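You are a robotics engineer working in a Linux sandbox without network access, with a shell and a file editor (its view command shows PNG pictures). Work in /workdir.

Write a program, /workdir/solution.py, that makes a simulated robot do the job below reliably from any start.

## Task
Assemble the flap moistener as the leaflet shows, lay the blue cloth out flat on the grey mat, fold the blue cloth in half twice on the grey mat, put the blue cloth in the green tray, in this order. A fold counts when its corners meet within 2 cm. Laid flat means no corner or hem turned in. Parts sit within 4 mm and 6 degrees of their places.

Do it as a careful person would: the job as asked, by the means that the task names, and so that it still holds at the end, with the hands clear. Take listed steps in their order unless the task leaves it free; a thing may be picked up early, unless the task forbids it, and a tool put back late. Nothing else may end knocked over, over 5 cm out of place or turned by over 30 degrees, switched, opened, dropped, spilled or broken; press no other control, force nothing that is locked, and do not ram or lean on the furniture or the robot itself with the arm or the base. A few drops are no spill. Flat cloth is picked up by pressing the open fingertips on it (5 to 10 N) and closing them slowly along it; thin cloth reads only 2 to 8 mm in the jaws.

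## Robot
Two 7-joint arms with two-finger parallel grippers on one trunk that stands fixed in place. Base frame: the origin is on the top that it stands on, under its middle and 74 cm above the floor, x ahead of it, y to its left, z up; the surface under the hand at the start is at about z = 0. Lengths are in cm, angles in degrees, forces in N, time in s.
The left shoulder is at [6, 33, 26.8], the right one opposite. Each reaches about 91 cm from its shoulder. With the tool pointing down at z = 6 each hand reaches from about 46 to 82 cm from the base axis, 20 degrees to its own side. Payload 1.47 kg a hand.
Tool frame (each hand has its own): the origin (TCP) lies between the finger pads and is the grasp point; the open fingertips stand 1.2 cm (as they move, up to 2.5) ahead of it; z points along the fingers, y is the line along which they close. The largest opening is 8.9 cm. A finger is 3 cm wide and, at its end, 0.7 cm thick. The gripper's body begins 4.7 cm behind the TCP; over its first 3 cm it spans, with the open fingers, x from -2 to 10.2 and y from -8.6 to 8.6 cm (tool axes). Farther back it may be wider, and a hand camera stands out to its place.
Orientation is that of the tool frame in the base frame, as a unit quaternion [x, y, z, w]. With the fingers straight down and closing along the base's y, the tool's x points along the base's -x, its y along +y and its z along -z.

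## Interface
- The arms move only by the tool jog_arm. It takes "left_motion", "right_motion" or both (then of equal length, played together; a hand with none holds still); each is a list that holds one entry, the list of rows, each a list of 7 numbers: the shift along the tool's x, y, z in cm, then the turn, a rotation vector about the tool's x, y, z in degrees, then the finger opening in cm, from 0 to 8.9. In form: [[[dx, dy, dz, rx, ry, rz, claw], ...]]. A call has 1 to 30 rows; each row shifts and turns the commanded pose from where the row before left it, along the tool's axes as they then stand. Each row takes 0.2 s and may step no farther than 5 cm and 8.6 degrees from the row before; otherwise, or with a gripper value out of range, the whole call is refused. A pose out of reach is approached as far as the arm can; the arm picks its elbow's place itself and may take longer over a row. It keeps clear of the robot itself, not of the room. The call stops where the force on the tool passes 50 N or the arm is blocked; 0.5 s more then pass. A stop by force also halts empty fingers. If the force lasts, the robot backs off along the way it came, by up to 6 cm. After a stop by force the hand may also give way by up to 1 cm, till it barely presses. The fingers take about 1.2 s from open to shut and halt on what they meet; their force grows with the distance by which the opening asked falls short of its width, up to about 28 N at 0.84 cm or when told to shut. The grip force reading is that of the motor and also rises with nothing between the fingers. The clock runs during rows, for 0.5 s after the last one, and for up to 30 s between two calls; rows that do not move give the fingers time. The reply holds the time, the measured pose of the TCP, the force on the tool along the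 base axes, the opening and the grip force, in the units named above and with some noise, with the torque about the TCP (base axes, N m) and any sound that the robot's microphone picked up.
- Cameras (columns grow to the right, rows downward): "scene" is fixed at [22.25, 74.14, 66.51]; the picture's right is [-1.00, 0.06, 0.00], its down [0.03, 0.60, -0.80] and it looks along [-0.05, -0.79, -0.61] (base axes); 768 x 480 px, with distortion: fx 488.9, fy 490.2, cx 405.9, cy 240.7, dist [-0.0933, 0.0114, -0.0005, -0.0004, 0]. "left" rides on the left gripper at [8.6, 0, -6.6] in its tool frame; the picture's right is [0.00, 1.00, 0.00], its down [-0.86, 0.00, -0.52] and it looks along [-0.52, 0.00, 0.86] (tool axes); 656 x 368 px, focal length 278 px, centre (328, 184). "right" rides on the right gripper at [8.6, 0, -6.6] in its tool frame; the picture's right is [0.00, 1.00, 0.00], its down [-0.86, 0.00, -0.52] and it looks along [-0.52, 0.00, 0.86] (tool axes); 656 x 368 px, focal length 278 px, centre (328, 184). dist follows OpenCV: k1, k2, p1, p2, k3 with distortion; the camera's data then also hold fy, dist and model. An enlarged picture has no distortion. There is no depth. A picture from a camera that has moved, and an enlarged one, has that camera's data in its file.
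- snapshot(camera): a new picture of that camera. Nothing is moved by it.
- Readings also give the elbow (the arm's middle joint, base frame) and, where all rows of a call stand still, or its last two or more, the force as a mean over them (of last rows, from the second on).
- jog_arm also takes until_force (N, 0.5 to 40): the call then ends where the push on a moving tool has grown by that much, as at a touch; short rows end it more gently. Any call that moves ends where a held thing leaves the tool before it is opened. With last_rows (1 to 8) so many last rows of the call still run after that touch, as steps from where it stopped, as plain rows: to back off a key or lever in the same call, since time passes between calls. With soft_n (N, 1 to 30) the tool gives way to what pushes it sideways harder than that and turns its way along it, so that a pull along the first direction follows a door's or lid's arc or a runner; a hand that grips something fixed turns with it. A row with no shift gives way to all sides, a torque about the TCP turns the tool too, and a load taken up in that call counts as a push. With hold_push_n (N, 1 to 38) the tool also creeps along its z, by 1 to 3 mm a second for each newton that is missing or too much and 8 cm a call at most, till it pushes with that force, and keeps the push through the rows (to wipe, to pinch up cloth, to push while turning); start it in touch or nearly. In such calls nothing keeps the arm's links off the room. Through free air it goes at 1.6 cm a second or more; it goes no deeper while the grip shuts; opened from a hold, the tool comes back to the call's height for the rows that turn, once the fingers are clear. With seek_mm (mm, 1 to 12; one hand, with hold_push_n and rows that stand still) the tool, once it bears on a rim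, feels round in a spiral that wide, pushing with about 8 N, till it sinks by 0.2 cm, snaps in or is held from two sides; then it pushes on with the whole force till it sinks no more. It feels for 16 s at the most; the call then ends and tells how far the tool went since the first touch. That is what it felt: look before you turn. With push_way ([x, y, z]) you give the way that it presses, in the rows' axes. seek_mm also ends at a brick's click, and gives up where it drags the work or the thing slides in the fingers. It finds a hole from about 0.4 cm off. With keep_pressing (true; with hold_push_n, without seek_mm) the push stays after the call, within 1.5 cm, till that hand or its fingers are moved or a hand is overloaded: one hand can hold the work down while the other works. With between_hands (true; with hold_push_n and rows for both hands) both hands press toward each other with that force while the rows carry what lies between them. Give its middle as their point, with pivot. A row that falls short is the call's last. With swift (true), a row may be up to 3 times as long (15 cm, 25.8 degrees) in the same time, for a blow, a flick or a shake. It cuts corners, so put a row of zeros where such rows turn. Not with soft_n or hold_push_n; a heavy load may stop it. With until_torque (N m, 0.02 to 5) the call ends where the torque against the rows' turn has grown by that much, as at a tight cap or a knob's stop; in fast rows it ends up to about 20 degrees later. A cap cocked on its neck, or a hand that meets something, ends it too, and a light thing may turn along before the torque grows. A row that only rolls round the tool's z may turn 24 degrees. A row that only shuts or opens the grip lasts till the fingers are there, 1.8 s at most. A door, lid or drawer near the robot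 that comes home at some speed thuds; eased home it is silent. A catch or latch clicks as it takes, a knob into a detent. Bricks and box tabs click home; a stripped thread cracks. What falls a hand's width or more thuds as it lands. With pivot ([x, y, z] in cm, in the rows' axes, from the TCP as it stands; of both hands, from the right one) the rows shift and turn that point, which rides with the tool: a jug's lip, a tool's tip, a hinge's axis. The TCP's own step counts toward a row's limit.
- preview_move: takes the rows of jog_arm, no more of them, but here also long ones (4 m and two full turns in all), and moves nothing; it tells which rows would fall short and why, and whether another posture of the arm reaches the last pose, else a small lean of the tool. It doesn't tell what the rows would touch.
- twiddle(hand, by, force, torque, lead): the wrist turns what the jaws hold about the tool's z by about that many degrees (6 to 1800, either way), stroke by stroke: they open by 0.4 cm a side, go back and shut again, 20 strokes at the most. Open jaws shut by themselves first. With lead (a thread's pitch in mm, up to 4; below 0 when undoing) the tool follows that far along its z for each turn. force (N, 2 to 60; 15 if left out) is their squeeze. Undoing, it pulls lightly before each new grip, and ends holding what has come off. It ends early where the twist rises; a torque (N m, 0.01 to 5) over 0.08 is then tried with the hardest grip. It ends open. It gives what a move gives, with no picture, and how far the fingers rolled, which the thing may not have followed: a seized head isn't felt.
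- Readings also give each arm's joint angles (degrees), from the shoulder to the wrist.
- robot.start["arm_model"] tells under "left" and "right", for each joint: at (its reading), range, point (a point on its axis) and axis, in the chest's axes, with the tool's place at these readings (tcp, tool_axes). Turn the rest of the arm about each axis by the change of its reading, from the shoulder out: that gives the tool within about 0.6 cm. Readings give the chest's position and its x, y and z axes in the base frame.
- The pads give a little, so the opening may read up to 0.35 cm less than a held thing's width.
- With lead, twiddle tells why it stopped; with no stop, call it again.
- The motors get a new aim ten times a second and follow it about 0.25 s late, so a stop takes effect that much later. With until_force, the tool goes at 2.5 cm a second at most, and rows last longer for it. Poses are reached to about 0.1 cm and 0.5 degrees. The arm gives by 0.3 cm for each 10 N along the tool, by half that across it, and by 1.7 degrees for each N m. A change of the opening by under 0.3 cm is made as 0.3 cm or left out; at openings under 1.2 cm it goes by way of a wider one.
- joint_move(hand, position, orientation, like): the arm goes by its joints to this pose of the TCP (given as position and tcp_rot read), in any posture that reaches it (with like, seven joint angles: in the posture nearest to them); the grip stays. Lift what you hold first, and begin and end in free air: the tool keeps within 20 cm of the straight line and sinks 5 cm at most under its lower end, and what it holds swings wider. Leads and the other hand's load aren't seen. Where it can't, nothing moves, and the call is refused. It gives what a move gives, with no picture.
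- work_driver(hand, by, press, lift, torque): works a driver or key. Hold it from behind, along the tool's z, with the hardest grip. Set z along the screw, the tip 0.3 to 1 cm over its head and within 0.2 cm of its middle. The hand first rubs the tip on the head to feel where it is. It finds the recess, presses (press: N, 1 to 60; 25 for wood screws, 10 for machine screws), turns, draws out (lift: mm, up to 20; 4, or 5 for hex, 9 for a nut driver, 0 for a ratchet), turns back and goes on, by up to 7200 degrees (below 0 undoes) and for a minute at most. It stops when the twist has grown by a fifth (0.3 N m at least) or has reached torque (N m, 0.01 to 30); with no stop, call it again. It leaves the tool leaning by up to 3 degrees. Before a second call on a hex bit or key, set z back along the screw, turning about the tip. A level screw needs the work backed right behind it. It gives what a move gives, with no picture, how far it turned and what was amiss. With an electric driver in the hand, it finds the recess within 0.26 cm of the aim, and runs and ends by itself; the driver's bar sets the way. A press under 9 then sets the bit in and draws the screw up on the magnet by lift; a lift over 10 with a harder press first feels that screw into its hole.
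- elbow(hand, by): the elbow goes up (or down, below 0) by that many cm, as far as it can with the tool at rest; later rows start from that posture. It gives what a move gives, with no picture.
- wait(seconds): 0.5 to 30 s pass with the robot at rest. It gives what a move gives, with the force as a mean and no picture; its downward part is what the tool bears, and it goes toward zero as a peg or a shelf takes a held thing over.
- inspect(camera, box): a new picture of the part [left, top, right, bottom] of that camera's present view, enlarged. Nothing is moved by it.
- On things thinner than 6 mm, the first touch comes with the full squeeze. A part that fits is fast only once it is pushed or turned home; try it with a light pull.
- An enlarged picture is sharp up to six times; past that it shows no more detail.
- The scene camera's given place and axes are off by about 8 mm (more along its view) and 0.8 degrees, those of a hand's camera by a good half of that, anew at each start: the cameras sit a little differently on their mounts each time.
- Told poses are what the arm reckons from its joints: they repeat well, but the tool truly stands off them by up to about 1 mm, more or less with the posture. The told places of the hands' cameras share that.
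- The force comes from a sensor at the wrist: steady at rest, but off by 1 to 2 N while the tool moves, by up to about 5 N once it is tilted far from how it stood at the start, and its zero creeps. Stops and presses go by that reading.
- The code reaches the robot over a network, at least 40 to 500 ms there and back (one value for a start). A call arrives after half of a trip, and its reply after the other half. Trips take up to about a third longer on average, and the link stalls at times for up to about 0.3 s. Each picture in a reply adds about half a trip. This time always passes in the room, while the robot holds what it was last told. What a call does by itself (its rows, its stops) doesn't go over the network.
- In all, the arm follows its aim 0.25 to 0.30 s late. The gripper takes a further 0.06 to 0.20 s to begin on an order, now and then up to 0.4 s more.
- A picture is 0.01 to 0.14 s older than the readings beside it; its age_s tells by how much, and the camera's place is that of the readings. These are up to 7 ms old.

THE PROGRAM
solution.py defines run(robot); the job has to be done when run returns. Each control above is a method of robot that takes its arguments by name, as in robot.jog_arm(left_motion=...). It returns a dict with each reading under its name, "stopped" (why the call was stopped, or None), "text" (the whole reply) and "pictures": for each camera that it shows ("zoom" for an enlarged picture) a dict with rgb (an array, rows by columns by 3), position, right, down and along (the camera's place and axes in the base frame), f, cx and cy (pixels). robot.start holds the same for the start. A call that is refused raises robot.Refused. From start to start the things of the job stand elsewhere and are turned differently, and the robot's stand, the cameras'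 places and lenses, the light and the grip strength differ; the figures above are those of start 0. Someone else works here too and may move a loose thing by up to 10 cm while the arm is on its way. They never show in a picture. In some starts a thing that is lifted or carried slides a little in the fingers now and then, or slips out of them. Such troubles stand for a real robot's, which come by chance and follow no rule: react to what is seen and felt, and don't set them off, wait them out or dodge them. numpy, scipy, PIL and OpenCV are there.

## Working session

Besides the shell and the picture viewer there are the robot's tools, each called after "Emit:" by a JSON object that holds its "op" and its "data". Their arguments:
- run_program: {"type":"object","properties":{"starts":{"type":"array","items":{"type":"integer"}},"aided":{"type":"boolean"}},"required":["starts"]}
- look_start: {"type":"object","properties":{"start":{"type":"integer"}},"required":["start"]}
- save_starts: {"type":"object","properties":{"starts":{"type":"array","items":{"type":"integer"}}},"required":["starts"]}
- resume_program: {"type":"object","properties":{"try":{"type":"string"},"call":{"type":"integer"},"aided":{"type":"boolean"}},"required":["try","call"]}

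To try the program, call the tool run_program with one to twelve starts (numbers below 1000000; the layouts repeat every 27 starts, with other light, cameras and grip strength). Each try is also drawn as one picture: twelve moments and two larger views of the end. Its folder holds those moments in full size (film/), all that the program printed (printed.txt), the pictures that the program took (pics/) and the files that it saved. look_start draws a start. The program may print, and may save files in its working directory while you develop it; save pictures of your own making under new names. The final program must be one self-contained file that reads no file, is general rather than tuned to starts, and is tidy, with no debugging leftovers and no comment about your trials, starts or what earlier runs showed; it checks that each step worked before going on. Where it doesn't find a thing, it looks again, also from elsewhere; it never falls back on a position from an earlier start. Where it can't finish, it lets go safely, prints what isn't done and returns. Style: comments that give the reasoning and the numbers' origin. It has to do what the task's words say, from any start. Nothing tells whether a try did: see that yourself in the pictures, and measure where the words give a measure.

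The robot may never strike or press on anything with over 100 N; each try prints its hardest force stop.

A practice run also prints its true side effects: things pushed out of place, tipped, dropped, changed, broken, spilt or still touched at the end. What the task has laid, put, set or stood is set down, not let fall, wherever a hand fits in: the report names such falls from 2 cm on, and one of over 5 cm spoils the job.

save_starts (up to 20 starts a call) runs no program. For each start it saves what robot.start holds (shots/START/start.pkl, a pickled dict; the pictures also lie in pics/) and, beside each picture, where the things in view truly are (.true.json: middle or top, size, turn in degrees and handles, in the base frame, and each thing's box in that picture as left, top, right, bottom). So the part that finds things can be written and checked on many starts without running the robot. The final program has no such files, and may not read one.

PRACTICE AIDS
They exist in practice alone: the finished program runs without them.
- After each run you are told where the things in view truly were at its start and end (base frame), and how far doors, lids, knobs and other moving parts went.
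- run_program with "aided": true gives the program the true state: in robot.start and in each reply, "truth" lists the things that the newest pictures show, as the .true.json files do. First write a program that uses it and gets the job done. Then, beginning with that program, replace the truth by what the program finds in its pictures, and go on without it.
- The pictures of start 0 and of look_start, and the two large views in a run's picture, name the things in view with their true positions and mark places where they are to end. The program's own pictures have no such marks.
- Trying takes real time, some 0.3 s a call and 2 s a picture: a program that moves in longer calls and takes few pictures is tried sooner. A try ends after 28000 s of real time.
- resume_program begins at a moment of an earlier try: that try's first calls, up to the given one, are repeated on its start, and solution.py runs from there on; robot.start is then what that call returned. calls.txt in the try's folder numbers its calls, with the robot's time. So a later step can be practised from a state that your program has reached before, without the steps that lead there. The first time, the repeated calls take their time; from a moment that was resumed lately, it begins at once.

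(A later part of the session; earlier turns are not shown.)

```bash
cd /workdir; cat src/c_robot.py
```

```text
# The robot's guard stops an arm this much sooner before these links of the other (preview_move).
GUARD_MARGINS = np.array([2.0, 1.4, 1.4, 0, 0, 0, 0])
FAR_SWUNG = 65.0         # an elbow that the robot has swung farther is raised before a long way
AMPLE_ROOM = 4.0         # more clearance than this is worth nothing


class Rig:
    """Both arms, with what is known of the things round them."""

    def __init__(self, robot):
        self.robot = robot
        self.arms = {name: Arm(name, robot.start) for name in HANDS}
        self.obstacles = {"wall": Wall((200, 0), (1, 0))}      # far off, until it has been found
        # Each arm's base, which stays where it is in any posture.
        self.trunks = {arm: self.bulk(arm)[:arm.first[2]] for arm in self.arms.values()}

    def other(self, arm):
        return self.arms["left" if arm.name == "right" else "right"]

    # ---- clearance ----

    def clearance(self, arm, q, opening, skip=(), other=None, load=()):
        """The least gap of the arm in posture q to the room, the mast, itself and `other`.

        `other` holds the other arm's spheres and `load` those of held things, in tool axes.
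        Gaps to the robot count 1 cm less, as its own guard keeps about that margin. The elbow
        needs more room at the wall: the robot swings it aside, most of all when it is fully bent.
        """
        if q is None:
            return -99.0
        own, first = arm.spheres(q, opening, load), arm.first
        moving, hand = own[first[2]:], own[first[7]:]
        body = hand[:BODY_SPHERES]
        least = min(AMPLE_ROOM, gap(moving, MAST) - 1.0, gap(hand, own[:first[4]]) - 1.0,
                    gap(own[first[6]:first[7]], own[:first[3]]),
                    (body[:, 2] - body[:, 3]).min() + 1.0,
                    self.elbow_room(arm, own) - 2.0 - max(q[3] - 160, 0) / 2)
        if other is not None:
            least = min(least, gap(moving, other) - 1.0)
        if len(arm.halts) > 1:
            # One halt may be chance. After two, plans keep 5 cm or 30 degrees away from the pose.
            p, r = arm.pose(q)
            if sum(dist(p, there) < 5 and np.vdot(r, axes) > 2.7 for there, axes in arm.halts[-10:]) > 1:
                least = min(least, 0.0)
        things = [thing for name, thing in self.obstacles.items() if name not in skip]
        spans = cdist(np.reshape([thing.centre for thing in things], (-1, 3)), moving[:, :3])
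        for thing, span in zip(things, (spans - moving[:, 3]).min(axis=1)):
            if span - thing.radius < least:
                least = min(least, (thing.distance(moving[:, :3]) - moving[:, 3]).min())
        return float(least)

    def elbow_room(self, arm, own):
        """How far the upper arm and the forearm, among an arm's spheres, are from the wall."""
        elbow = own[arm.first[2]:arm.first[5]]
        return (self.obstacles["wall"].distance(elbow[:, :3]) - elbow[:, 3]).min()

    def free(self, points, skip=()):
        """How far something that lay on these points would be from things, robot and the top's edge."""
        feet = np.vstack([MAST[:1]] + [arm.shape[:1] for arm in self.arms.values()])
        edge = WALL_FROM_MAT + EDGE_FROM_MAT - self.obstacles["wall"].distance(points).max()
        return min(gap(np.c_[points, np.zeros(len(points))], feet), edge,
                   *(thing.distance(points).min() for name, thing in self.obstacles.items()
                     if name not in skip))

    def bulk(self, arm, q=None, opening=None):
        """All of an arm's spheres, as it stands or in posture q, for the other arm to keep off."""
        own = arm.spheres(arm.q if q is None else q, arm.claw if opening is None else opening)
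        own[:len(arm.link_of), 3] += GUARD_MARGINS[arm.link_of]
        return own

    def best_posture(self, arm, p, r, opening, skip=(), other=None, enough=2.5):
        """(clearance, posture) for a pose; the elbow swings aside only where that gains room."""
        best = (-99.0, None)
        for swing in (0, 30, -30, 55, -55):
            q = arm.posture(p, r, swing)
            room = self.clearance(arm, q, opening, skip, other)
            room = min(room, enough) - abs(swing) / 40 if swing else room
            if room > best[0]:
                best = (room, q)
            if best[0] >= enough - abs(swing) / 40 or (q is None and dist(p[:2], arm.base) > 30):
                break
        return best

    # ---- calls ----

    def take(self, reply):
        for arm in self.arms.values():
            arm.read(reply)
        return reply

    def raise_elbow(self, arm):
        with contextlib.suppress(self.robot.Refused):
            self.take(self.robot.elbow(hand=arm.name, by=25))

    def mind_elbow(self, arm, path):
        """How many of these rows may be run before the elbow's place has to be checked again.

        The robot picks that place without regard to the wall, and lets it wander by up to
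        0.6 cm a row and 7 cm a call. So near the wall it is raised to its place every few rows.
        """
        def rooms(q):
            found = []
            for p, r, _ in path:
                near = arm.follow(p, r, q)
                q = q if near is None else near
                found.append(self.elbow_room(arm, arm.spheres(q, 0.0)))
            return np.array(found)

        room, upright = rooms(arm.q), arm.posture(arm.p, arm.r)
        if room.min() < 7 and upright is not None and rooms(upright).min() > room.min() + 1:
            self.raise_elbow(arm)
            room = rooms(arm.q)
        if room[:2].min() < min(self.elbow_room(arm, arm.spheres(arm.q, 0.0)) - 0.2, 0.3):
            arm.halts += [path[0][:2]] * 2
            raise Trouble(f"the {arm.name} elbow would touch the wall")
        tight = np.flatnonzero(room < np.minimum(1 + 0.6 * np.arange(len(path)), 7))
        return max(tight[0], 2) if len(tight) else len(path)

    def jog(self, paths, **options):
        """Lead one or both hands through {arm: [(position, axes, opening), ...]}.

        Returns why the robot stopped, or None; raises Trouble where an arm fell short.
        """
        count = max(map(len, paths.values()))
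        paths = {arm: path + path[-1:] * (count - len(path)) for arm, path in paths.items()}
        while any(paths.values()):
            count, motions = 30, {}
            for arm, path in paths.items() if "hold_push_n" not in options else ():
                safe = self.mind_elbow(arm, path[:30])
                count = count if options else min(count, safe)
            for arm, path in paths.items():
                rows = []
                for p, r, claw in path[:count]:
                    rows.append([*(arm.aim_r.T @ (p - arm.aim_p)).tolist(),
                                 *rotvec(arm.aim_r.T @ r).tolist(), float(claw)])
                    arm.aim_p, arm.aim_r, arm.claw = p, r, claw
                motions[arm.name + "_motion"] = [rows]
            try:
                reply = self.take(self.robot.jog_arm(**motions, **options))
            except self.robot.Refused as refusal:
                for arm in paths:
                    arm.aim_p, arm.aim_r = arm.p, arm.r
                raise Trouble(f"a move was refused: {refusal}") from None
            short = "out of reach" in reply["text"]
            astray = [arm for arm in paths if dist(arm.aim_p, arm.p) > 0.7]
            for arm in paths:
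                if short or arm in astray or reply["stopped"] or "hold_push_n" in options:
                    arm.aim_p, arm.aim_r = arm.p, arm.r
            if reply["stopped"]:
                return reply["stopped"]
            if short and astray:
                astray[0].halts += [(astray[0].p, astray[0].r), paths[astray[0]][-1][:2]]
                raise Trouble(f"the {astray[0].name} arm cannot reach its aim")
            paths = {arm: path[count:] for arm, path in paths.items()}
        return None

    @staticmethod
    def line(start, end, step=4.0, count=None):
        """Poses along the straight way between two (position, axes, opening)."""
        (p0, r0, c0), (p1, r1, c1) = start, end
        swing = rotvec(r0.T @ r1)
        count = count or int(max(1, np.ceil(dist(p0, p1) / step),
                                 np.ceil(np.linalg.norm(swing) / 8.0)))
        return [(p0 + (np.asarray(p1) - p0) * s, r0 @ from_rotvec(swing * s), c0 + (c1 - c0) * s)
                for s in np.arange(1, count + 1) / count]

    def move(self, arm, p=None, r=None, claw=None, step=4.0, **options):
        """Go straight to a pose; what is left out stays as it is."""
        claw = arm.claw if claw is None else claw
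        end = (arm.aim_p if p is None else np.asarray(p, float),
               arm.aim_r if r is None else r, claw)
        return self.jog({arm: self.line((arm.aim_p, arm.aim_r, claw), end, step)}, **options)

    def move_both(self, stations, step=3.0, **options):
        """Lead hands in step through stations, each {arm: (position, axes, opening)}."""
        now = {arm: (arm.aim_p, arm.aim_r, arm.claw) for arm in stations[0]}
        paths = {arm: [] for arm in now}
        for station in stations:
            count = max(len(self.line(now[arm], station[arm], step)) for arm in now)
            for arm in now:
                paths[arm] += self.line(now[arm], station[arm], count=count)
            now = station
        return self.jog(paths, **options)

    def settle(self, arm, p, r, within=0.03):
        """Trim the pose until the joints report it: a plain move may end 1 mm and 0.5 deg off."""
        for _ in range(3):
            if dist(arm.p, p) < within and np.linalg.norm(rotvec(arm.r.T @ r)) < 0.3:
                break
            arm.aim_p, arm.aim_r = arm.p, arm.r
            self.move(arm, p, r)

    def repose(self, arm, q):
        """Bring the arm into posture q by its joints."""
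        p, r = arm.pose(q)
        try:
            self.take(self.robot.joint_move(
                hand=arm.name, position=p.tolist(), like=q.tolist(),
                orientation=Rotation.from_matrix(r).as_quat().tolist()))
        except self.robot.Refused as refusal:
            raise Trouble(f"the {arm.name} arm cannot change its posture: {refusal}") from None
        arm.aim_p, arm.aim_r = (p, r) if dist(p, arm.p) < 0.5 else (arm.p, arm.r)

    # ---- ways through the room ----

    def sweep(self, arm, q0, q1):
        """Postures from q0 to q1, so close together that each is one row from the last."""
        count = 1
        while True:
            qs = np.linspace(q0, q1, count + 1)
            poses = [arm.pose(q) for q in qs]
            worst = max(max(dist(a[0], b[0]) / 4.2, np.linalg.norm(rotvec(a[1].T @ b[1])) / 7.8)
                        for a, b in zip(poses, poses[1:]))
            if worst <= 1:
                return list(qs[1:])
            count = max(count + 1, int(count * worst))

    def climb(self, arm, q, height, drift):
        """Postures that take the tool up to this height, or None.

        Close to the robot it also drifts forward, out from under the shoulders.
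        """
        p, r = arm.pose(q)
        top, qs = at(p[:2] + (drift * (p[0] < 22), 0), max(height, p[2])), [q]
        if dist(p, top) > 0.2:
            for point in np.linspace(p, top, int(np.ceil(dist(p, top) / 4)) + 1)[1:]:
                qs.append(arm.follow(point, r, qs[-1]))
                if qs[-1] is None:
                    return None
        return qs

    def route(self, arm, goal, opening, other, skip=(), load=()):
        """Postures of the lowest safe way, up, across by the joints and down; or None."""
        def room(q):
            return self.clearance(arm, q, opening, skip, other, load)

        start = (arm.posture(arm.aim_p, arm.aim_r) if abs(arm.q[2]) > FAR_SWUNG else
                 arm.follow(arm.aim_p, arm.aim_r, arm.q))
        start = arm.q if start is None else start
        # Close to its ends the way may be as tight as they are.
        at_start, at_goal = min(room(start) - 0.5, 2.0), min(room(goal) - 0.5, 2.0)
        low = min(arm.p[2], arm.pose(goal)[0][2])
        best, heights = (-1.2, None), [h for h in (7, 9, 11, 14, 18, 24, 31, 38, 45) if h > low + 1]
        for drift, height in itertools.product((0, 12), [low] + heights):
            rise, fall = (self.climb(arm, q, height, drift) for q in (start, goal))
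            if rise is None or fall is None:
                continue
            upright = min(min(map(room, rise)) - at_start, min(map(room, fall)) - at_goal)
            for across in self.crossings(arm, rise[-1], fall[-1]):
                if min(arm.pose(q)[0][2] for q in across) < min(height - 1.0, 14):
                    continue
                spare = min(upright, min(map(room, across)) - max(min(at_start, at_goal), 1.0))
                if spare > best[0]:
                    best = (spare, rise[1:] + across + fall[-2::-1])
                if spare >= 0:
                    return best[1]
        return best[1]

    def crossings(self, arm, q0, q1):
        """Ways between two postures: direct, then bowed outward round the mast or the base."""
        middle = (q0 + q1) / 2
        p, r = arm.pose(middle)
        p[2] = max(p[2], min(arm.pose(q)[0][2] for q in (q0, q1)))
        out = at(unit(p[:2] - arm.base), 0)
        for shift in (0 * out, 6 * out, -6 * out, 12 * out, np.array([12.0, 0, 0])):
            via = arm.follow(p + shift, r, middle)
            if via is not None:
                yield self.sweep(arm, q0, via) + self.sweep(arm, via, q1)

    def fixed_bulk(self, arm):
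        """The spheres of an arm that others must go round: an idle arm makes way but its base."""
        return self.bulk(arm) if arm.busy else self.trunks[arm]

    def make_way(self, arm, spheres, always=False):
        """Swing an idle arm aside, unless it is well clear of these spheres already."""
        def aside(q, enough):
            """The shoulder cannot get far, but its bulge can be turned away."""
            _, shoulder, rest = np.split(self.bulk(arm, q), arm.first[2:4])
            return min(gap(rest, spheres), enough) + 5 * min(gap(shoulder[1:], spheres) - 3.0, 0)

        if arm.busy or (aside(arm.q, 8) == 8 and not always):
            return
        other, parks = self.bulk(self.other(arm)), []
        for bearing, radius in itertools.product(range(-135, 136, 15), (30, 40)):
            pose = at(arm.base + radius * way(bearing), 36), hand_down(bearing)
            q = arm.posture(*pose)
            if self.clearance(arm, q, FULL_OPEN, (), self.trunks[self.other(arm)]) > 3:
                parks.append((aside(q, 12) - np.abs(q - arm.q)[:4].max() / 30, q, pose))
        for _, q, pose in sorted(parks, key=lambda park: -park[0]):
            postures = self.route(arm, q, arm.opening, other)
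            if postures is not None:
                return self.drive(arm, postures, (*pose, arm.claw))
        raise Trouble(f"the {arm.name} arm cannot make way")

    def regroup(self):
        """After trouble: lift both hands and park them well apart, to begin afresh from there."""
        for arm in self.arms.values():
            arm.busy = False
            self.withdraw(arm)
        waiting = sorted(self.arms.values(), key=lambda arm: -dist(arm.p[:2], arm.base))
        for arm in waiting * 2:
            with contextlib.suppress(Trouble):
                if arm in waiting:
                    self.make_way(arm, self.bulk(self.other(arm)), always=True)
                    waiting.remove(arm)

    def travel(self, arm, p, r, claw=None, skip=(), load=(), also_clear=None):
        """Take the hand to a pose anywhere, round the known obstacles and the other arm."""
        claw = arm.claw if claw is None else claw
        p, widest, other = np.asarray(p, float), max(claw, arm.opening), self.other(arm)
        goal = self.best_posture(arm, p, r, claw, skip, self.fixed_bulk(other))[1]
        postures = None if goal is None else self.route(
            arm, goal, widest, self.fixed_bulk(other), skip, load)
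        if postures is not None and not other.busy:
            swept = [self.bulk(arm, q, widest) for q in postures[::-2]]
            self.make_way(other, np.vstack(swept + ([] if also_clear is None else [also_clear])))
            postures = self.route(arm, goal, widest, self.bulk(other), skip, load)
        if postures is None:
            arm.halts.append((p, r))
            raise Trouble(f"the {arm.name} arm has no free way to {np.round(p)}")
        self.drive(arm, postures, (p, r, claw))

    def drive(self, arm, postures, end):
        if abs(arm.q[2]) > FAR_SWUNG:
            self.raise_elbow(arm)
        path = [(*arm.pose(q), end[2]) for q in postures[:-1]] + [end]
        path = [pose for a, b in zip([(arm.aim_p, arm.aim_r, end[2])] + path, path)
                for pose in self.line(a, b, 4.8)]
        stopped = self.jog({arm: path})
        if stopped:
            raise Trouble(stopped)
        # The robot picks the elbow's place itself; bring it back where it has wandered.
        off = np.abs(arm.q - postures[-1])
        if (off[2] > 22 or off.max() > 90) and arm.p[2] > 12 and not arm.busy:
            with contextlib.suppress(Trouble):
                self.repose(arm, postures[-1])

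    def withdraw(self, arm, height=12.0):
        """Take a hand up and out of a tight place, by short steps toward more room."""
        other = self.bulk(self.other(arm))
        steps = [3 * UP] + [at(way(angle) * 3, rise) for rise in (3, 0) for angle in range(0, 360, 45)]

        def room(p):
            return min(self.clearance(arm, arm.follow(p, arm.r, arm.q), arm.claw, (), other), 2.0)

        for _ in range(10):
            if arm.p[2] > height and room(arm.p) > 1:
                return
            step = max(steps, key=lambda step: room(arm.p + step) + step[2] / 5)
            try:
                self.move(arm, arm.p + step, arm.r, until_force=8)
            except Trouble:
                steps = [other_step for other_step in steps if other_step is not step]

    # ---- looking ----

    def look(self, arm, points=None):
        """A view from this hand's camera; enlarged to these points, if any are given."""
        if points is None:
            picture = self.robot.snapshot(camera=arm.name)["pictures"][arm.name]
        else:
            box = arm.frame_round(points)
            picture = self.robot.inspect(camera=arm.name, box=box)["pictures"]["zoom"]
        own, other = arm.spheres(arm.q, arm.opening)[:arm.first[5]], self.other(arm)
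        view = View(picture, arm, np.vstack([MAST, own, other.spheres(other.q, other.opening)]))
        if "leaflet" in self.obstacles:
            hide_leaflet(view, self.obstacles["leaflet"])
        return view

    def look_down(self, points, distance, enlarge=False, not_from=None):
        """Take an idle hand to where its camera shows these points well, and return its view."""
        middle, options = np.mean(points, axis=0), []
        for arm in [arm for arm in self.arms.values() if not arm.busy]:
            other = self.fixed_bulk(self.other(arm))
            for side, tilt in itertools.product(range(0, 360, 30), (0, 12, 24)):
                # The fingers fill the foot of the picture, so the points go 7 degrees higher up.
                r = hand_down(side, CAMERA_LEAN - 7 - tilt)
                eye = middle - distance * (r @ turn((0, 1, 0), 7 - CAMERA_LEAN))[:, 2]
                p = eye - r @ CAMERA_AT
                q = arm.posture(p, r)
                room = self.clearance(arm, q, FULL_OPEN, (), other)
                if room < 1.5 or (not_from is not None and dist(eye, not_from) < distance / 4):
                    continue
                sight = np.vstack([beads(eye + (x - eye) * 0.3, x + UP * 2, 1.5) for x in points])
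                robot = np.vstack([MAST, other, self.bulk(arm, q)[:arm.first[5]]])
                score = (min(room, 3) + min(gap(sight, robot), 0) - tilt / 20
                         - np.abs(q - arm.q).max() / 80 - max(abs(q[6]) - 110, 0) / 30)
                options.append((score, arm, p, r, sight))
        for _, arm, p, r, sight in sorted(options, key=lambda option: -option[0])[:4]:
            try:
                self.travel(arm, p, r, FULL_OPEN, also_clear=sight)
                return self.look(arm, points if enlarge else None)
            except Trouble:
                continue
        raise Trouble(f"no hand gets a view of {np.round(middle)}")
```

```bash
cd /workdir; cat src/b_arm.py src/g_pair.py
```

```text
# ---------------------------------------------------------------------------------------------
# The arms: kinematics, clearance and paths
# ---------------------------------------------------------------------------------------------

FULL_OPEN = 8.9
CAMERA_AT = np.array([8.6, 0.0, -6.6])     # the hand's camera in tool axes, from the data sheet
CAMERA_LEAN = 31.2                         # it looks this far across the tool's z

# With all joints at zero the arm stands stretched upward, and its joints turn about z and y by
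# turns. Its members, from the robot's arm_model, as complex numbers: up + 1j * ahead.
UPPER_ARM, FOREARM, HAND = 29.3 + 5.25j, 34.25 - 7.75j, 24.67 - 7.6j
# Capsules (link, from, to, radius) round the right arm stretched upward, from the foot of its
# first axis, fitted to its outline in the scene camera. The left arm is its mirror image.
LINK_SHAPES = [
    (0, (0, 0, 2), (0, 0, 16), 5.4), (1, (0, 0, 16), (0, 0, 27), 5.0),
    (2, (0, 0, 27), (0, 6.5, 27), 4.8), (2, (0, 6.5, 27), (0, 6.5, 37), 4.6),
    (2, (0, 6.5, 37), (0, 0, 41), 4.6), (3, (0, 0, 41), (0, 0, 50), 4.6),
    (3, (0, 0, 50), (5, 0, 56), 4.6), (4, (5, 0, 56), (5, -8, 56), 4.6),
    (4, (5, -8, 56), (-2.5, -7, 65), 4.4), (4, (-2.5, -7, 65), (-2.5, 0, 68), 4.4),
    (5, (-2.5, 0, 68), (-2.5, 0, 76), 4.2), (5, (-2.5, 0, 76), (-2.5, -6, 84), 3.2),
    (5, (-2.5, -6, 84), (-2.5, -6, 90), 3.4), (6, (-2.5, -2, 90), (-2.5, 2, 90), 4.2),
    (6, (-2.5, 0, 90), (-10, 0, 90), 4.2), (6, (-10, 0, 90), (-10, 0, 101), 4.2)]
# The camera mast between the arms: its foot, its bracket and its pole, measured likewise.
MAST_SHAPES = [((0, 0, 0), (0, 0, 6), 6.0), ((-8, 0, 11.5), (3.5, 0, 11.5), 3.8),
               ((-1, 0, 14), (-18, 0, 80), 2.6)]


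def beads(a, b, radius):
    """A capsule as a row of spheres (x, y, z, radius)."""
    count = int(np.ceil(dist(a, b) / radius)) + 1
    return np.c_[np.linspace(a, b, count), np.full(count, radius)]


def gap(a, b):
    """The least distance between two sets of spheres."""
    return float((cdist(a[:, :3], b[:, :3]) - a[:, 3:] - b[:, 3]).min())


MAST = np.vstack([beads(*shape) for shape in MAST_SHAPES])


def tip_lead(opening):
    """How far the fingertips stand ahead of the TCP.

    The fingers ride on 5.5 cm links: 1.2 cm when open, 2.5 cm at most, as touching the top
    confirms.
    """
    return 5.5 * np.sqrt(1 - ((opening - 1.807) / 11) ** 2) - 3.004


BODY_SPHERES = 15


@functools.lru_cache(maxsize=64)
def hand_shape(opening):
    """Spheres round the gripper in tool axes: its body with the camera, then the fingers.

    Measured with the other hand's camera: a pad is 4 cm long, a backing doubles its thickness
    from 0.9 cm behind the tip on, and then the links bow outward.
    """
    tip, half = tip_lead(opening), opening / 2
    fingers = [(x, s * (half + 0.36), tip - back, 0.38) for s in (-1, 1)
               for x in (-1.15, 0, 1.15) for back in (0.38, 2.0, 3.6)]
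    fingers += [(0, s * (half + 0.7), tip - back, 0.75) for s in (-1, 1) for back in (1.5, 3.0)]
    rest = [(0, s * y, z, r) for s in (-1, 1) for y, z, r in (
        (half + 1.0, tip - 5.0, 1.1), (half + 2.7, tip - 6.2, 1.0),
        (4.1 + 0.38 * opening, -4.4 - 0.28 * opening, 1.2), (3, -6.9, 2.4), (2, -9.5, 3.8))]
    rest += [(0, 0, -6.9, 2.4), (0, 0, -13, 4.0), (-4.5, 0, -10, 2.6), (8.4, 0, -6.9, 2.2),
             (5.5, 0, -9.5, 1.6)]
    return np.array(rest + fingers)


def finger_outlines(opening):
    """The corners of the pads, backings and links of both fingers, in tool axes."""
    tip, half = tip_lead(opening), opening / 2
    pieces = ((1.6, ((-0.1, -0.1), (0.85, -0.1), (-0.1, 4.2), (0.85, 4.2))),
              (0.95, ((0.5, 0.8), (1.55, 0.8), (0.5, 4.2), (1.55, 4.2))),
              (1.6, ((0.1, 3.9), (2.0, 3.9), (4.8, 6.3), (-1.0, 6.3))))
    return [np.array([(x, side * (half + out), tip - back) for x in (-width, width)
                      for out, back in profile]) for side in (-1, 1) for width, profile in pieces]


def twist(axis, point):
    """The 4 x 4 matrix that gives each point's speed in a turn about this axis."""
    spin = np.cross(np.eye(3), axis)
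    return np.vstack([np.c_[spin, -spin @ point], np.zeros(4)])


def seen_from_link(vector, angles):
    """A vector in the axes of the link that follows these joints (radians; about z, y, z, ...)."""
    x, y, z = vector
    for index, angle in enumerate(angles):
        s, c = math.sin(angle), math.cos(angle)
        x, y, z = (c * x - s * z, y, s * x + c * z) if index % 2 else (c * x + s * y, c * y - s * x, z)
    return x, y, z


def reach(x, y, z, swing, behind):
    """Joints 1 to 4 (radians) that take the wrist this far from the shoulder, or None.

    The sign of `behind` tells whether the arm leans so far back that the wrist is behind it.
    """
    bend = (x * x + y * y + z * z - abs(UPPER_ARM) ** 2 - abs(FOREARM) ** 2) / (
        2 * abs(UPPER_ARM * FOREARM))
    if abs(bend) > 1:
        return None
    elbow = math.acos(bend) + cmath.phase(UPPER_ARM / FOREARM)
    span = UPPER_ARM + FOREARM * cmath.rect(1, elbow)
    aside = span.imag * math.sin(swing)
    if math.hypot(x, y) < abs(aside):
        return None
    ahead = math.copysign(math.sqrt(x * x + y * y - aside * aside), -behind)
    return (math.atan2(y, x) - math.atan2(aside, ahead),
            math.atan2(ahead, z) - math.atan2(span.imag * math.cos(swing), span.real), swing, elbow)


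class Arm:
    """One arm's model and its present state."""

    def __init__(self, name, start):
        self.name = name
        model = start["arm_model"][name]
        self.limits = (np.array(model["range"]) + (3, -1.5)).tolist()
        self.limits[3][0] = 38.0      # the arm is stretched straight with joint 4 at 23 degrees
        self.shoulder = np.add(model["point"][0], start["chest position"])
        self.base, self.mirror = self.shoulder[:2], float(np.sign(model["axis"][0][2]))
        members = np.cumsum([0, 0, 0, UPPER_ARM, FOREARM, 0, HAND])
        points = self.shoulder + np.c_[members.imag, np.zeros(7), members.real]
        self.twists = np.array([twist((0, 1, 0) if index % 2 else UP * self.mirror, point)
                                for index, point in enumerate(points)])
        self.tool = np.vstack([np.c_[np.diag([-1, -1, 1]), points[6]], (0, 0, 0, 1)])
        foot, flip = at(self.base, 0), np.array([1, self.mirror, 1])
        shapes = [(link, beads(foot + flip * a, foot + flip * b, r))
                  for link, a, b, r in LINK_SHAPES]
        self.link_of = np.concatenate([np.full(len(s), link) for link, s in shapes])
        self.first = np.searchsorted(self.link_of, range(8)).tolist()     # each link's first sphere
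        self.shape = np.vstack([s for _, s in shapes])
        self.mount = np.zeros(6)
        self.busy = False
        self.halts = []          # poses that it could not get to, or past
        self.read(start)
        self.aim_p, self.aim_r, self.claw = self.p, self.r, FULL_OPEN
        picture = start["pictures"][name]
        self.focal, self.frame = picture["f"], np.array(np.shape(picture["rgb"])[1::-1])

    def read(self, reply):
        name = self.name
        self.p = np.array(reply[name + "_position"])
        self.r = Rotation.from_quat(reply[name + "_tcp_rot"]).as_matrix()
        self.q = np.array(reply[name + "_joint angles"])
        self.force = np.array(reply[name + "_wrist_force"])
        self.opening = reply[name + "_opening"]

    def tips(self):
        return self.p + self.r[:, 2] * tip_lead(self.opening)

    def frame_round(self, points):
        """The box of the camera's picture, in its own proportions, that holds these points."""
        local = ((points - self.p) @ self.r - CAMERA_AT) @ turn((0, 1, 0), -CAMERA_LEAN)
        pixels = np.c_[local[:, 1], -local[:, 0]] / local[:, 2:] * self.focal + self.frame / 2
        low, high = np.clip(pixels.min(axis=0) - 12, 0, None), pixels.max(axis=0) + 12
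        size = self.frame * np.clip(((high - low) / self.frame).max(), 0.4, 1)
        corner = np.clip((low + high - size) / 2, 0, self.frame - size)
        return [int(v) for v in (*corner, *(corner + size))]

    def frames(self, q):
        """Each link's motion from the stretched posture, the base's first; then the tool's pose."""
        angles, eye = np.radians(q)[:, None, None], np.eye(4)
        steps = eye + np.sin(angles) * self.twists + (1 - np.cos(angles)) * self.twists @ self.twists
        steps[-1] = steps[-1] @ self.tool
        return np.array(list(itertools.accumulate(steps, np.matmul, initial=eye)))

    def pose(self, q):
        tool = self.frames(q)[-1]
        return tool[:3, 3].copy(), tool[:3, :3]

    def follow(self, p, r, q):
        """Joint angles near q for this pose, with joint 3 (the elbow's swing) kept; or None.

        Joint 7 sets where the wrist is, and that sets joints 1 to 4. So joint 7 is turned, by
        the secant method, until the axis of joint 6 stands square to the forearm.
        """
        rows, stem = r.tolist(), (p - self.shoulder - HAND.real * r[:, 2]).tolist()
        lean, swing, elbow, roll = map(math.radians, (q[1], q[2] * self.mirror, q[3], q[6] * self.mirror))
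        span = UPPER_ARM + FOREARM * cmath.rect(1, elbow)
        behind = -span.imag * math.cos(swing) * math.cos(lean) - span.real * math.sin(lean)
        step, before = 0.05, None
        for _ in range(14):
            s, c = math.sin(roll), math.cos(roll)
            wrist = [v + HAND.imag * (c * x - s * y) for v, (x, y, _) in zip(stem, rows)]
            joints = reach(*wrist, swing, behind)
            if joints is None:
                return None
            x, y, skew = seen_from_link([-s * x - c * y for x, y, _ in rows], joints)
            if abs(skew) < 1e-4:
                break
            if before is not None:
                step = max(-0.5, min(0.5, step * skew / (before - skew + 1e-12)))
            roll, before = roll + step, skew
        else:
            return None
        turning = math.atan2(-x, y)
        x, _, z = seen_from_link([row[2] for row in rows], (*joints, turning))
        found = [math.degrees(angle) * (1 if index % 2 else self.mirror)
                 for index, angle in enumerate((*joints, turning, math.atan2(x, z), roll))]
        found[0] = q[0] + wrap(found[0] - q[0])
        inside = all(low < angle < high for angle, (low, high) in zip(found, self.limits))
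        return np.array(found) if inside else None

    def posture(self, p, r, swing=0.0):
        """The elbow-up posture for this pose, or None. Joint 7 is 0 with the camera outward."""
        outward = heading(p[:2] - HAND.real * r[:2, 2] - self.base)
        roll = max(-165, min(165, self.mirror * wrap(outward - side_of(r))))
        return self.follow(p, r, [self.mirror * outward - swing, 0, swing, 110, 0, 70, roll])

    def spheres(self, q, opening, load=()):
        """The links, the gripper's body, the fingers and their load as spheres in the base frame."""
        frames, own = self.frames(q)[:, :3], np.concatenate([self.shape, hand_shape(opening), *load])
        count, centres = len(self.shape), own.copy()
        centres[:, 3] = 1
        own[:count, :3] = np.einsum("nij,nj->ni", frames[self.link_of], centres[:count])
        own[count:, :3] = centres[count:] @ frames[-1].T
        return own
# ---------------------------------------------------------------------------------------------
# Fitting the arms to ways of the fingertips
# ---------------------------------------------------------------------------------------------

LEANS = [(0, 0), *itertools.product((14, 28), range(0, 360, 45))]      # (size, heading)
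LEAST_ROOM = 0.3         # no pose with less clearance is used
NO_WAY = (-99.0, None)


def tip_pose(tip, side, opening, lean=(0.0, 0.0)):
    """(position, axes, opening) with the fingertips at `tip` and the wrist leaning by `lean`.

    The height is that of their lowest edge: a pad is 3 cm wide and 0.7 cm thick.
    """
    r = from_rotvec([-lean[1], lean[0], 0.0]) @ hand_down(side)
    rise = 1.5 * abs(r[2, 0]) + (opening / 2 + 0.7) * abs(r[2, 1])
    return np.asarray(tip, float) + UP * rise - r[:, 2] * tip_lead(opening), r, opening


class Spot:
    """Where a hand's fingertips are to be, with the heading of its camera and its opening."""

    def __init__(self, xy, z, side, opening=0.0, lean=(0.0, 0.0), stiff=False):
        self.tip, self.side, self.opening, self.lean = at(xy, z), side, opening, lean
        self.stiff = stiff

    def key(self):
        return tuple(round(10 * float(v)) for v in (*self.tip, self.side % 360, self.opening, *self.lean))

    def leans(self):
        """(cost, size, heading) of the further leans that it allows.

        Leaning does most harm where the cloth is taken up or laid down. On the top, both
        fingertips have to touch, so there the hand may only rock along the pads.
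        """
        rocks = [(rock, self.side) for rock in (0, 10, -10, 20, -20)]
        dear = np.interp(self.tip[2], (0, 2.5, 8), (15, 20, 50))
        return ((abs(size) / dear, size, toward) for size, toward in (
            LEANS[:1] if self.stiff else LEANS if self.tip[2] > 0 else rocks))

    def pose(self, lean):
        """A pad that leans touches the top with its edge, so that edge goes to the place."""
        shift = at(unit(lean), 0) * -0.8 * (self.tip[2] <= 0)
        return tip_pose(self.tip + shift, self.side, self.opening, lean + self.lean)


class Planner:
    """Fits one or two arms to a row of stations {arm: Spot}, leaning the hands only if need be."""

    def __init__(self, rig):
        self.rig, self.known, self.state = rig, {}, 0.0

    def refresh(self):
        """Forget what is known if the tray has been moved or an arm has halted since."""
        state = np.r_[self.rig.obstacles["tray"].centre, [len(a.halts) for a in self.rig.arms.values()]]
        if np.abs(state - self.state).max() > 0.8:
            self.known, self.state = {}, state

    def option(self, arm, spot, lean):
        """(clearance, pose, posture) of one arm, were the other out of its way."""
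        rig, pose = self.rig, spot.pose(lean)
        q = arm.posture(pose[0], pose[1])
        room = rig.clearance(arm, q, spot.opening, (), rig.trunks[rig.other(arm)])
        return (room, pose, q) if room > LEAST_ROOM else None

    def fit(self, arm, spot, floor, other=None):
        """(score, pose, posture) of the least leaning option that has room."""
        best, known = (-99.0, None, None), self.known.setdefault((arm.name, spot.key()), {})
        for cost, size, toward in spot.leans():
            if max(best[0], floor) >= 2.0 - cost:
                break
            if (size, toward) not in known:
                known[size, toward] = self.option(arm, spot, size * way(toward))
            if known[size, toward] is None:
                continue
            room, pose, q = known[size, toward]
            score = 2.0 - cost - max(abs(q[6]) - 125, 0) / 30
            if other is not None and score > max(best[0], floor):
                room = min(room, gap(self.rig.bulk(arm, q, spot.opening), other) - 1.0)
            if room > LEAST_ROOM and score + min(room - 2.0, 0) > best[0]:
                best = (score + min(room - 2.0, 0), pose, q)
        return best

    def plan(self, stations, floor=-1.0):
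        """(score, poses): the least clearance, less a little for leaning; NO_WAY under `floor`."""
        def bulk(arm):
            return self.rig.bulk(arm, fits[arm][2], station[arm].opening)

        least, poses, before = 2.0, [], {}
        for station in stations:
            fits = {arm: self.fit(arm, spot, floor) for arm, spot in station.items()}
            if min(fit[0] for fit in fits.values()) < floor:
                return NO_WAY
            if len(fits) == 2 and gap(*map(bulk, fits)) < 3:
                for arm in list(fits) * 2:
                    fits[arm] = max(self.fit(arm, station[arm], floor, bulk(self.rig.other(arm))),
                                    (-98.0, *fits[arm][1:]), key=lambda fit: fit[0])
            least = min(least, *(fit[0] for fit in fits.values()))
            # The wrist cannot roll through its stop between two stations.
            if least < floor or any(abs(fits[arm][2][6] - before[arm][2][6]) > 130 for arm in before):
                return NO_WAY
            before = fits
            poses.append({arm: fit[1] for arm, fit in fits.items()})
        return least, poses

    def passable(self, poses):
        """Whether the arms keep clear on the straight ways between these stations too."""
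        rig = self.rig
        for start, end in zip(poses, poses[1:]):
            count = max(len(rig.line(start[arm], end[arm])) for arm in start) // 2 + 1
            ways = {arm: rig.line(start[arm], end[arm], count=count)[:-1] for arm in start}
            for index in range(count - 1):
                qs = {arm: arm.posture(*ways[arm][index][:2]) for arm in start}
                if any(q is None for q in qs.values()):
                    return False
                for arm, q in qs.items():
                    other = rig.other(arm)
                    spheres = rig.bulk(other, qs[other], 0) if other in qs else rig.trunks[other]
                    if rig.clearance(arm, q, ways[arm][index][2], (), spheres) < 0:
                        return False
        return True

    def one_hand(self, ways, floor=-1.5):
        """(arm, poses, index) for the best of these (cost, spots) with either hand, or None."""
        best = (floor, None)
        for index, (cost, spots) in enumerate(ways):
            for arm in self.rig.arms.values():
                score, poses = self.plan([{arm: spot} for spot in spots], best[0] + cost)
                if poses is not None and score - cost > best[0] and self.passable(poses):
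                    best = (score - cost, (arm, poses, index))
        return best[1]

    def clear_for(self, arm, poses):
        """Swing the other arm out of this one's way through these stations."""
        rig = self.rig
        rig.make_way(rig.other(arm), np.vstack(
            [rig.bulk(arm, arm.posture(*pose[arm][:2])) for pose in poses]))

    def approach(self, poses):
        """Bring the hands to the first of these stations, and an idle arm out of their way."""
        rig, hovers = self.rig, poses[0]
        for order in itertools.permutations(hovers):
            try:
                if len(order) == 1:
                    self.clear_for(order[0], poses)
                for arm in order:
                    rig.travel(arm, *hovers[arm])
                    arm.busy = True
                return
            except Trouble as trouble:
                last = trouble
                for arm in hovers:
                    arm.busy = False
        for arm, hover in hovers.items():
            arm.halts.append(hover[:2])
        raise last
```

```bash
cd /workdir; sed -n 1,300p src/j_cloth.py
```

```text
# ---------------------------------------------------------------------------------------------
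# Handling the cloth
# ---------------------------------------------------------------------------------------------

CLOTH_HOVER = 9.0        # clear of the crumpled cloth, which stands up to 6.5 high
HOLDING = 0.05           # the jaws read 0.00 when empty, about 0.1 on one layer
FIRM = 0.14              # and 0.16 or more on a tuft, which holds much better
# A pinch is the jaws' opening, how far inside the cloth's edge the inner finger stands, and by how
# much the outer one, which stands beside the cloth, is held lower.
CORNER_PINCH = (3.0, 3.3, 0.0)
WIDEST = 8.0             # jaws that are pressed down wide open cannot open further to shed the cloth


class Grip:
    """A place to pinch. The inner finger stays there while the outer one gathers the cloth.

    With both fingers on the cloth, or with pads that rock, only the uppermost layer comes up.
    To get them all, the outer finger has to scrape along the top beside them while the inner one
    presses them together.
    """

    CREEP = 1.0      # a second try opens wider, and goes this much farther in for each cm of that

    def __init__(self, edge, inward, pinch, lean=(0.0, 0.0), beyond=0.0):
        (self.opening, self.depth, self.step), self.beyond = pinch, beyond
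        self.inward, self.xy, self.lean = inward, edge + inward * self.depth, np.array(lean)
        self.sides = (heading(inward) + 90, heading(inward) - 90)

    @classmethod
    def on(cls, corner):
        """A pinch creases the cloth for good, so it takes no more of a corner than it must."""
        return cls(corner.xy + corner.inward * max(corner.cut - 1.0, 0), corner.inward, CORNER_PINCH)

    def hold(self):
        """Where the fingertips are once they have shut."""
        return self.xy

    def dip(self, opening):
        """The outward lean that has one fingertip (0.7 thick) on the layers and one on the top."""
        return min(np.degrees(self.step / (opening + 0.7)), 10.0)

    def spots(self, side):
        """Over the place, and down on it."""
        xy = self.xy - self.inward * self.opening / 2
        return (Spot(xy, CLOTH_HOVER, side, self.opening, self.lean),
                Spot(xy - unit(self.lean) * 0.8, 0, side, self.opening,
                     self.lean - self.inward * self.dip(self.opening), self.step > 0))

    def closing(self, p, r, opening):
        """The poses, 3 to a centimetre, in which the jaws shut about the inner fingertip.

        A held push only ever slackens while they shut, and then lower layers slide away under
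        the upper one. Sinking by a millimetre a row keeps it up.
        """
        def to_inner(gap):
            return np.array([0, np.sign(r[:2, 1] @ self.inward) * (gap + 0.7) / 2, tip_lead(opening)])

        path, inner = [], p + r @ to_inner(opening)
        for gap in (opening, *np.linspace(opening, 0, int(3 * opening)), 0):
            leaning = turn(at(left_of(self.inward), 0), self.dip(self.opening) - self.dip(gap)) @ r
            path.append((inner - leaning @ to_inner(gap), leaning, gap))
            inner = inner + r[:, 2] * 0.1 * (self.step > 0)
        return path


class Ridge(Grip):
    """A pinch astride a line: both fingers move in, so that the line comes up as its crest."""

    CREEP = 0.0

    def __init__(self, xy, across):
        super().__init__(xy, across, (4.0, 2.0, 0.0))

    def hold(self):
        return self.xy - self.inward * self.depth

    def closing(self, p, r, opening):
        return [(p + r[:, 2] * (tip_lead(opening) - tip_lead(gap)), r, gap)
                for gap in (opening, *np.linspace(opening, 0, int(3 * opening)), 0)]


class ClothHands:
    """What the hands can do with the cloth: see it, pinch it, lead it and let it go."""

    def __init__(self, rig, mat, centre):
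        self.rig, self.mat, self.centre = rig, mat, np.array(centre[:2])
        self.arms, self.planner = list(rig.arms.values()), Planner(rig)
        self.doubted = False                   # whether the last pinch was called off
        self.searches = itertools.cycle([mat[:2] + 22 * way(angle) for angle in (270, 0, 135)])

    def masked(self, view):
        """The view less the moistener's well, which is as blue as the cloth."""
        well = self.rig.obstacles["well"]
        view.hide(well.centre + (well.corners() - well.centre) * 1.3)
        return view

    def look(self, size=30.0, level=0.2):
        """The cloth's outline, from as many views as it takes to see all round it."""
        views, outline, distance = [], None, 46.0
        for _ in range(4):
            area = Box(self.centre, self.mat[2], size, size, 0).corners()[::2]
            try:
                views.insert(0, self.masked(self.rig.look_down(
                    area, distance, size < 30 and not views, views[0].pose()[0] if views else None)))
            except Trouble:
                distance = 52.0 if distance < 50 else 38.0
                continue
            outline, whole = trace_cloth(views, self.centre, 36, level)
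            if outline is None:
                outline, distance = trace_cloth(views, (28, 0), 72, level)[0], 56.0
            if outline is not None:
                shift, self.centre = dist(outline.centre, self.centre), outline.centre
                if whole and shift < distance / 4:
                    break
        if outline is None:
            if views:
                self.centre = next(self.searches)
            raise Trouble("the cloth is not to be seen")
        return outline

    def touch(self, arm, p):
        self.rig.move(arm, p - 0.8 * UP, step=0.3, until_force=3)

    def still_there(self, arm, outline):
        """Whether the cloth near this hand lies as it was seen: someone may have moved it."""
        view, near = self.masked(self.rig.look(arm)), outline.loop[::3]
        out = -left_of(np.roll(near, -2, axis=0) - np.roll(near, 2, axis=0))
        out *= 1.6 / np.linalg.norm(out, axis=1, keepdims=True)
        inside = (near - out)[np.linalg.norm(near - arm.p[:2], axis=1) < 9]
        outside = (near + out)[np.linalg.norm(near - arm.p[:2], axis=1) < 6]
        right = []
        for points, blue in ((inside, True), (outside, False)):
            pixels = view.project(np.c_[points, np.full(len(points), 0.2)])
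            # Seen from so low, the cloth shines and is only half as blue.
            seen = view.sample(navy(view), pixels[None])[0] > CLOTH_BLUE / 2
            right.append((seen == blue)[view.shows(pixels)])
        return all(len(r) < 6 or np.mean(r) > least for r, least in zip(right, (0.4, 0.3)))

    def pinch(self, grips, poses, outline):
        """Go to the first two stations, press the open fingertips on the cloth and close them."""
        rig, downs = self.rig, poses[1]
        self.planner.approach(poses)
        rig.move_both([{arm: (p + 2.5 * UP, r, claw) for arm, (p, r, claw) in downs.items()}])
        for arm in downs:
            self.touch(arm, downs[arm][0])
        # If the outline was just seen anew after such a doubt, the better view has the say.
        self.doubted = not self.doubted and not self.still_there(arm, outline)
        if self.doubted:
            raise Trouble("the cloth has been moved")
        for arm in sorted(downs, key=lambda arm: grips[arm].depth):
            self.gather(arm, grips[arm], downs[arm], (0.0, 0.6, 1.2))

    def gather(self, arm, grip, down, widenings):
        """Shut the jaws along the cloth; again from a wider opening as long as the hold is weak."""
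        p, r, opening = down
        for wider in widenings:
            if wider:
                creep = at(grip.inward, 0) * grip.CREEP * wider
                self.rig.move(arm, p + 1.2 * UP, r, opening + wider)
                self.rig.move(arm, arm.aim_p + creep)
                self.touch(arm, p + creep)
            self.rig.jog({arm: grip.closing(arm.aim_p, arm.aim_r, arm.claw)}, hold_push_n=9)
            if arm.opening > FIRM:
                break
        if arm.opening < HOLDING:
            raise Trouble(f"the {arm.name} hand does not catch the cloth")

    def lead(self, poses, step=3.0):
        """Take the holding hands through these stations."""
        stopped = self.rig.move_both(poses, step)
        if stopped or any(arm.opening < HOLDING for arm in poses[0]):
            raise Trouble(stopped or "the cloth slipped out of the fingers")

    def release(self, arms, away=None):
        """Open these hands and lift them off the cloth, on to the station `away` if one is given."""
        rig = self.rig
        if any(arm.claw < 3 for arm in arms):
            rig.jog({arm: [(arm.aim_p, arm.aim_r, max(arm.claw, 3.0))] for arm in arms})
        for arm in arms:
            arm.busy = False
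        claws = {arm: min(arm.claw + 0.8, FULL_OPEN) for arm in arms}
        stations = [{arm: (arm.aim_p - 4 * arm.aim_r[:, 2], arm.aim_r, claws[arm]) for arm in arms}]
        if away is not None:
            stations.append({arm: (*away[arm][:2], claws[arm]) for arm in arms})
        with contextlib.suppress(Trouble):
            rig.move_both(stations, 4.0)
        for arm in arms:
            rig.withdraw(arm, 6.0)

    def stroke(self, corner, inward, depth):
        """One fingertip holds the cloth `depth` inside a corner. The other brushes out over the
        corner and rests on its tip, as a crease yields only slowly. False if no hand gets there."""
        place, narrow, wide = corner + inward * depth, 1.3, min(depth - 1.1, WIDEST)
        found = self.planner.one_hand([
            (0, [Spot(place - inward * gap / 2, z, side, gap)
                 for gap, z in ((narrow, 7), (narrow, 0), (wide, 0), (wide, 7))])
            for side in (heading(inward) + 90, heading(inward) - 90)])
        if found is None:
            return False
        arm, poses, _ = found
        self.planner.approach(poses)
        # A lean of 3 degrees puts the push on the inner finger, one of -1 on the outer.
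        count, level = int(2 * (wide - narrow)), poses[1][arm][1]
        gaps = [narrow, *np.linspace(narrow, wide, count), *[wide] * 18]
        leans = [3, *np.linspace(3, 1.5, count), *[-1] * 18]
        path = []
        for gap, lean in zip(gaps, leans):
            r = turn(at(left_of(inward), 0), lean) @ level
            inner = (0, np.sign(r[:2, 1] @ inward) * gap / 2, tip_lead(gap))
            path.append((at(place, 0) - r @ inner, r, gap))
        self.rig.move(arm, path[0][0] + 2.5 * UP, path[0][1])
        self.touch(arm, path[0][0])
        offset = arm.aim_p - path[0][0]
        self.rig.jog({arm: [(p + offset, r, gap) for p, r, gap in path]}, hold_push_n=4)
        self.release([arm], poses[-1])
        return True

    def draw(self, corner, inward):
        """Draw the uppermost layer's slack out toward a corner; False if no hand gets there.

        Layer slides on layer more easily than on what bears them, until it is taut.
        """
        found = self.planner.one_hand([
            (0, [Spot(corner + inward * depth, z, heading(inward) + side)
                 for depth, z in ((3.5, 7), (3.5, 0), (1.5, 0), (1.5, 7))])
            for side in (90, -90, 0, 180)])
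        if found is None:
            return False
        arm, poses, _ = found
        p, r, _ = poses[1][arm]
        self.planner.approach(poses)
        self.rig.move(arm, p + 3 * UP, r)
        self.touch(arm, p)
        self.rig.move(arm, arm.aim_p - at(inward * 2, 0), step=0.3, hold_push_n=2)
        arm.busy = False
        self.rig.move(arm, *poses[-1][arm])
        return True

    def cure(self, outline, corner):
        """Stroke a corner of the flat cloth whose tip is missing; False if no hand gets there."""
        cut = -outline.depth(corner)
        edge = outline.loop[np.linalg.norm(outline.loop - corner, axis=1).argmin()]
        # A flap's tip lies mirrored in its crease, and the stroke has to begin beyond it.
        inward = unit(unit(outline.centre - corner) + unit(edge - corner) * np.clip(cut - 1.5, 0, 2))
        return self.stroke(corner, inward, max(2 * cut + 2.5, 6.5))

    def slide(self, outline, goal, swing):
        """Slide the cloth's middle to `goal`, and turn it, with the open fingertips pressed on it.

        They press near the edge that leads, so as to draw the cloth rather than push it, and so
        far to the side that the pull itself turns it (0.38 sides is a square's mean radius).
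        For a large turn they press in the middle, which only a folded cloth stands.
        """
        middle = outline.quad().mean(axis=0)
        onward, ways, spin = unit(goal - middle), [], abs(swing) > 25
        aside = np.clip(-0.38 ** 2 * outline.area * np.radians(swing) / (dist(goal, middle) + 1), -8, 8)
        leads = [onward * ahead + left_of(onward) * aside for ahead in np.arange(18, 0, -0.5)]
        lead = next((lead for lead in leads if not spin and min(
            outline.depth(middle + lead + left_of(onward) * s) for s in (-5, 5)) > 2), np.zeros(2))
        for share, side in itertools.product((1, 0.7, 0.4, 0), range(0, 360, 90)):
            ways.append((1 - share + side % 180 / 200, [
                Spot(middle + (goal - middle) * s + way(heading(lead) + swing * s) * np.hypot(*lead) * share,
                     z, heading(onward) + side + swing * s, WIDEST)
                for s, z in ((0, 7), (0, 0), (0.5, 0), (1, 0), (1, 7))]))
        found = self.planner.one_hand(ways, -2.0)
        if found is None:
            raise Trouble("no hand can slide the cloth")
        arm, poses, _ = found
        self.planner.approach(poses)
        p, r, _ = poses[1][arm]
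        self.rig.move(arm, p + 2.5 * UP, r)
        self.touch(arm, p)
        path, offset = [(arm.aim_p, arm.aim_r, WIDEST)], arm.aim_p - p
        for end, end_r, _ in (pose[arm] for pose in poses[2:4]):
            count = int(max(dist(end + offset, path[-1][0]), abs(swing) / 9)) + 1
            path += self.rig.line(path[-1], (end + offset, end_r, WIDEST), count=count)
        self.rig.jog({arm: path}, hold_push_n=4)
        self.centre = goal
        self.release([arm], poses[-1])


class Drape:
    """A shape in which two hands lay the cloth down, drawing it after them.

    They hold it `held_in` behind its leading edge, and end `low` over the top with the jaws
    turned by `twist`.
    """

    def __init__(self, width, depth, held_in, twist=0.0, low=0.6):
        self.width, self.depth, self.held_in, self.twist, self.low = width, depth, held_in, twist, low
        self.hang = depth - held_in


SQUARE = Drape(CLOTH_SIDE, CLOTH_SIDE, CORNER_PINCH[1] / np.sqrt(2), twist=45.0)
TRIANGLE = Drape(38.0, 23.0, 1.0)
HALF = Drape(CLOTH_SIDE, CLOTH_SIDE / 2, 1.0, low=1.0)


class Spreader(ClothHands):
    """Lays the cloth out.
```

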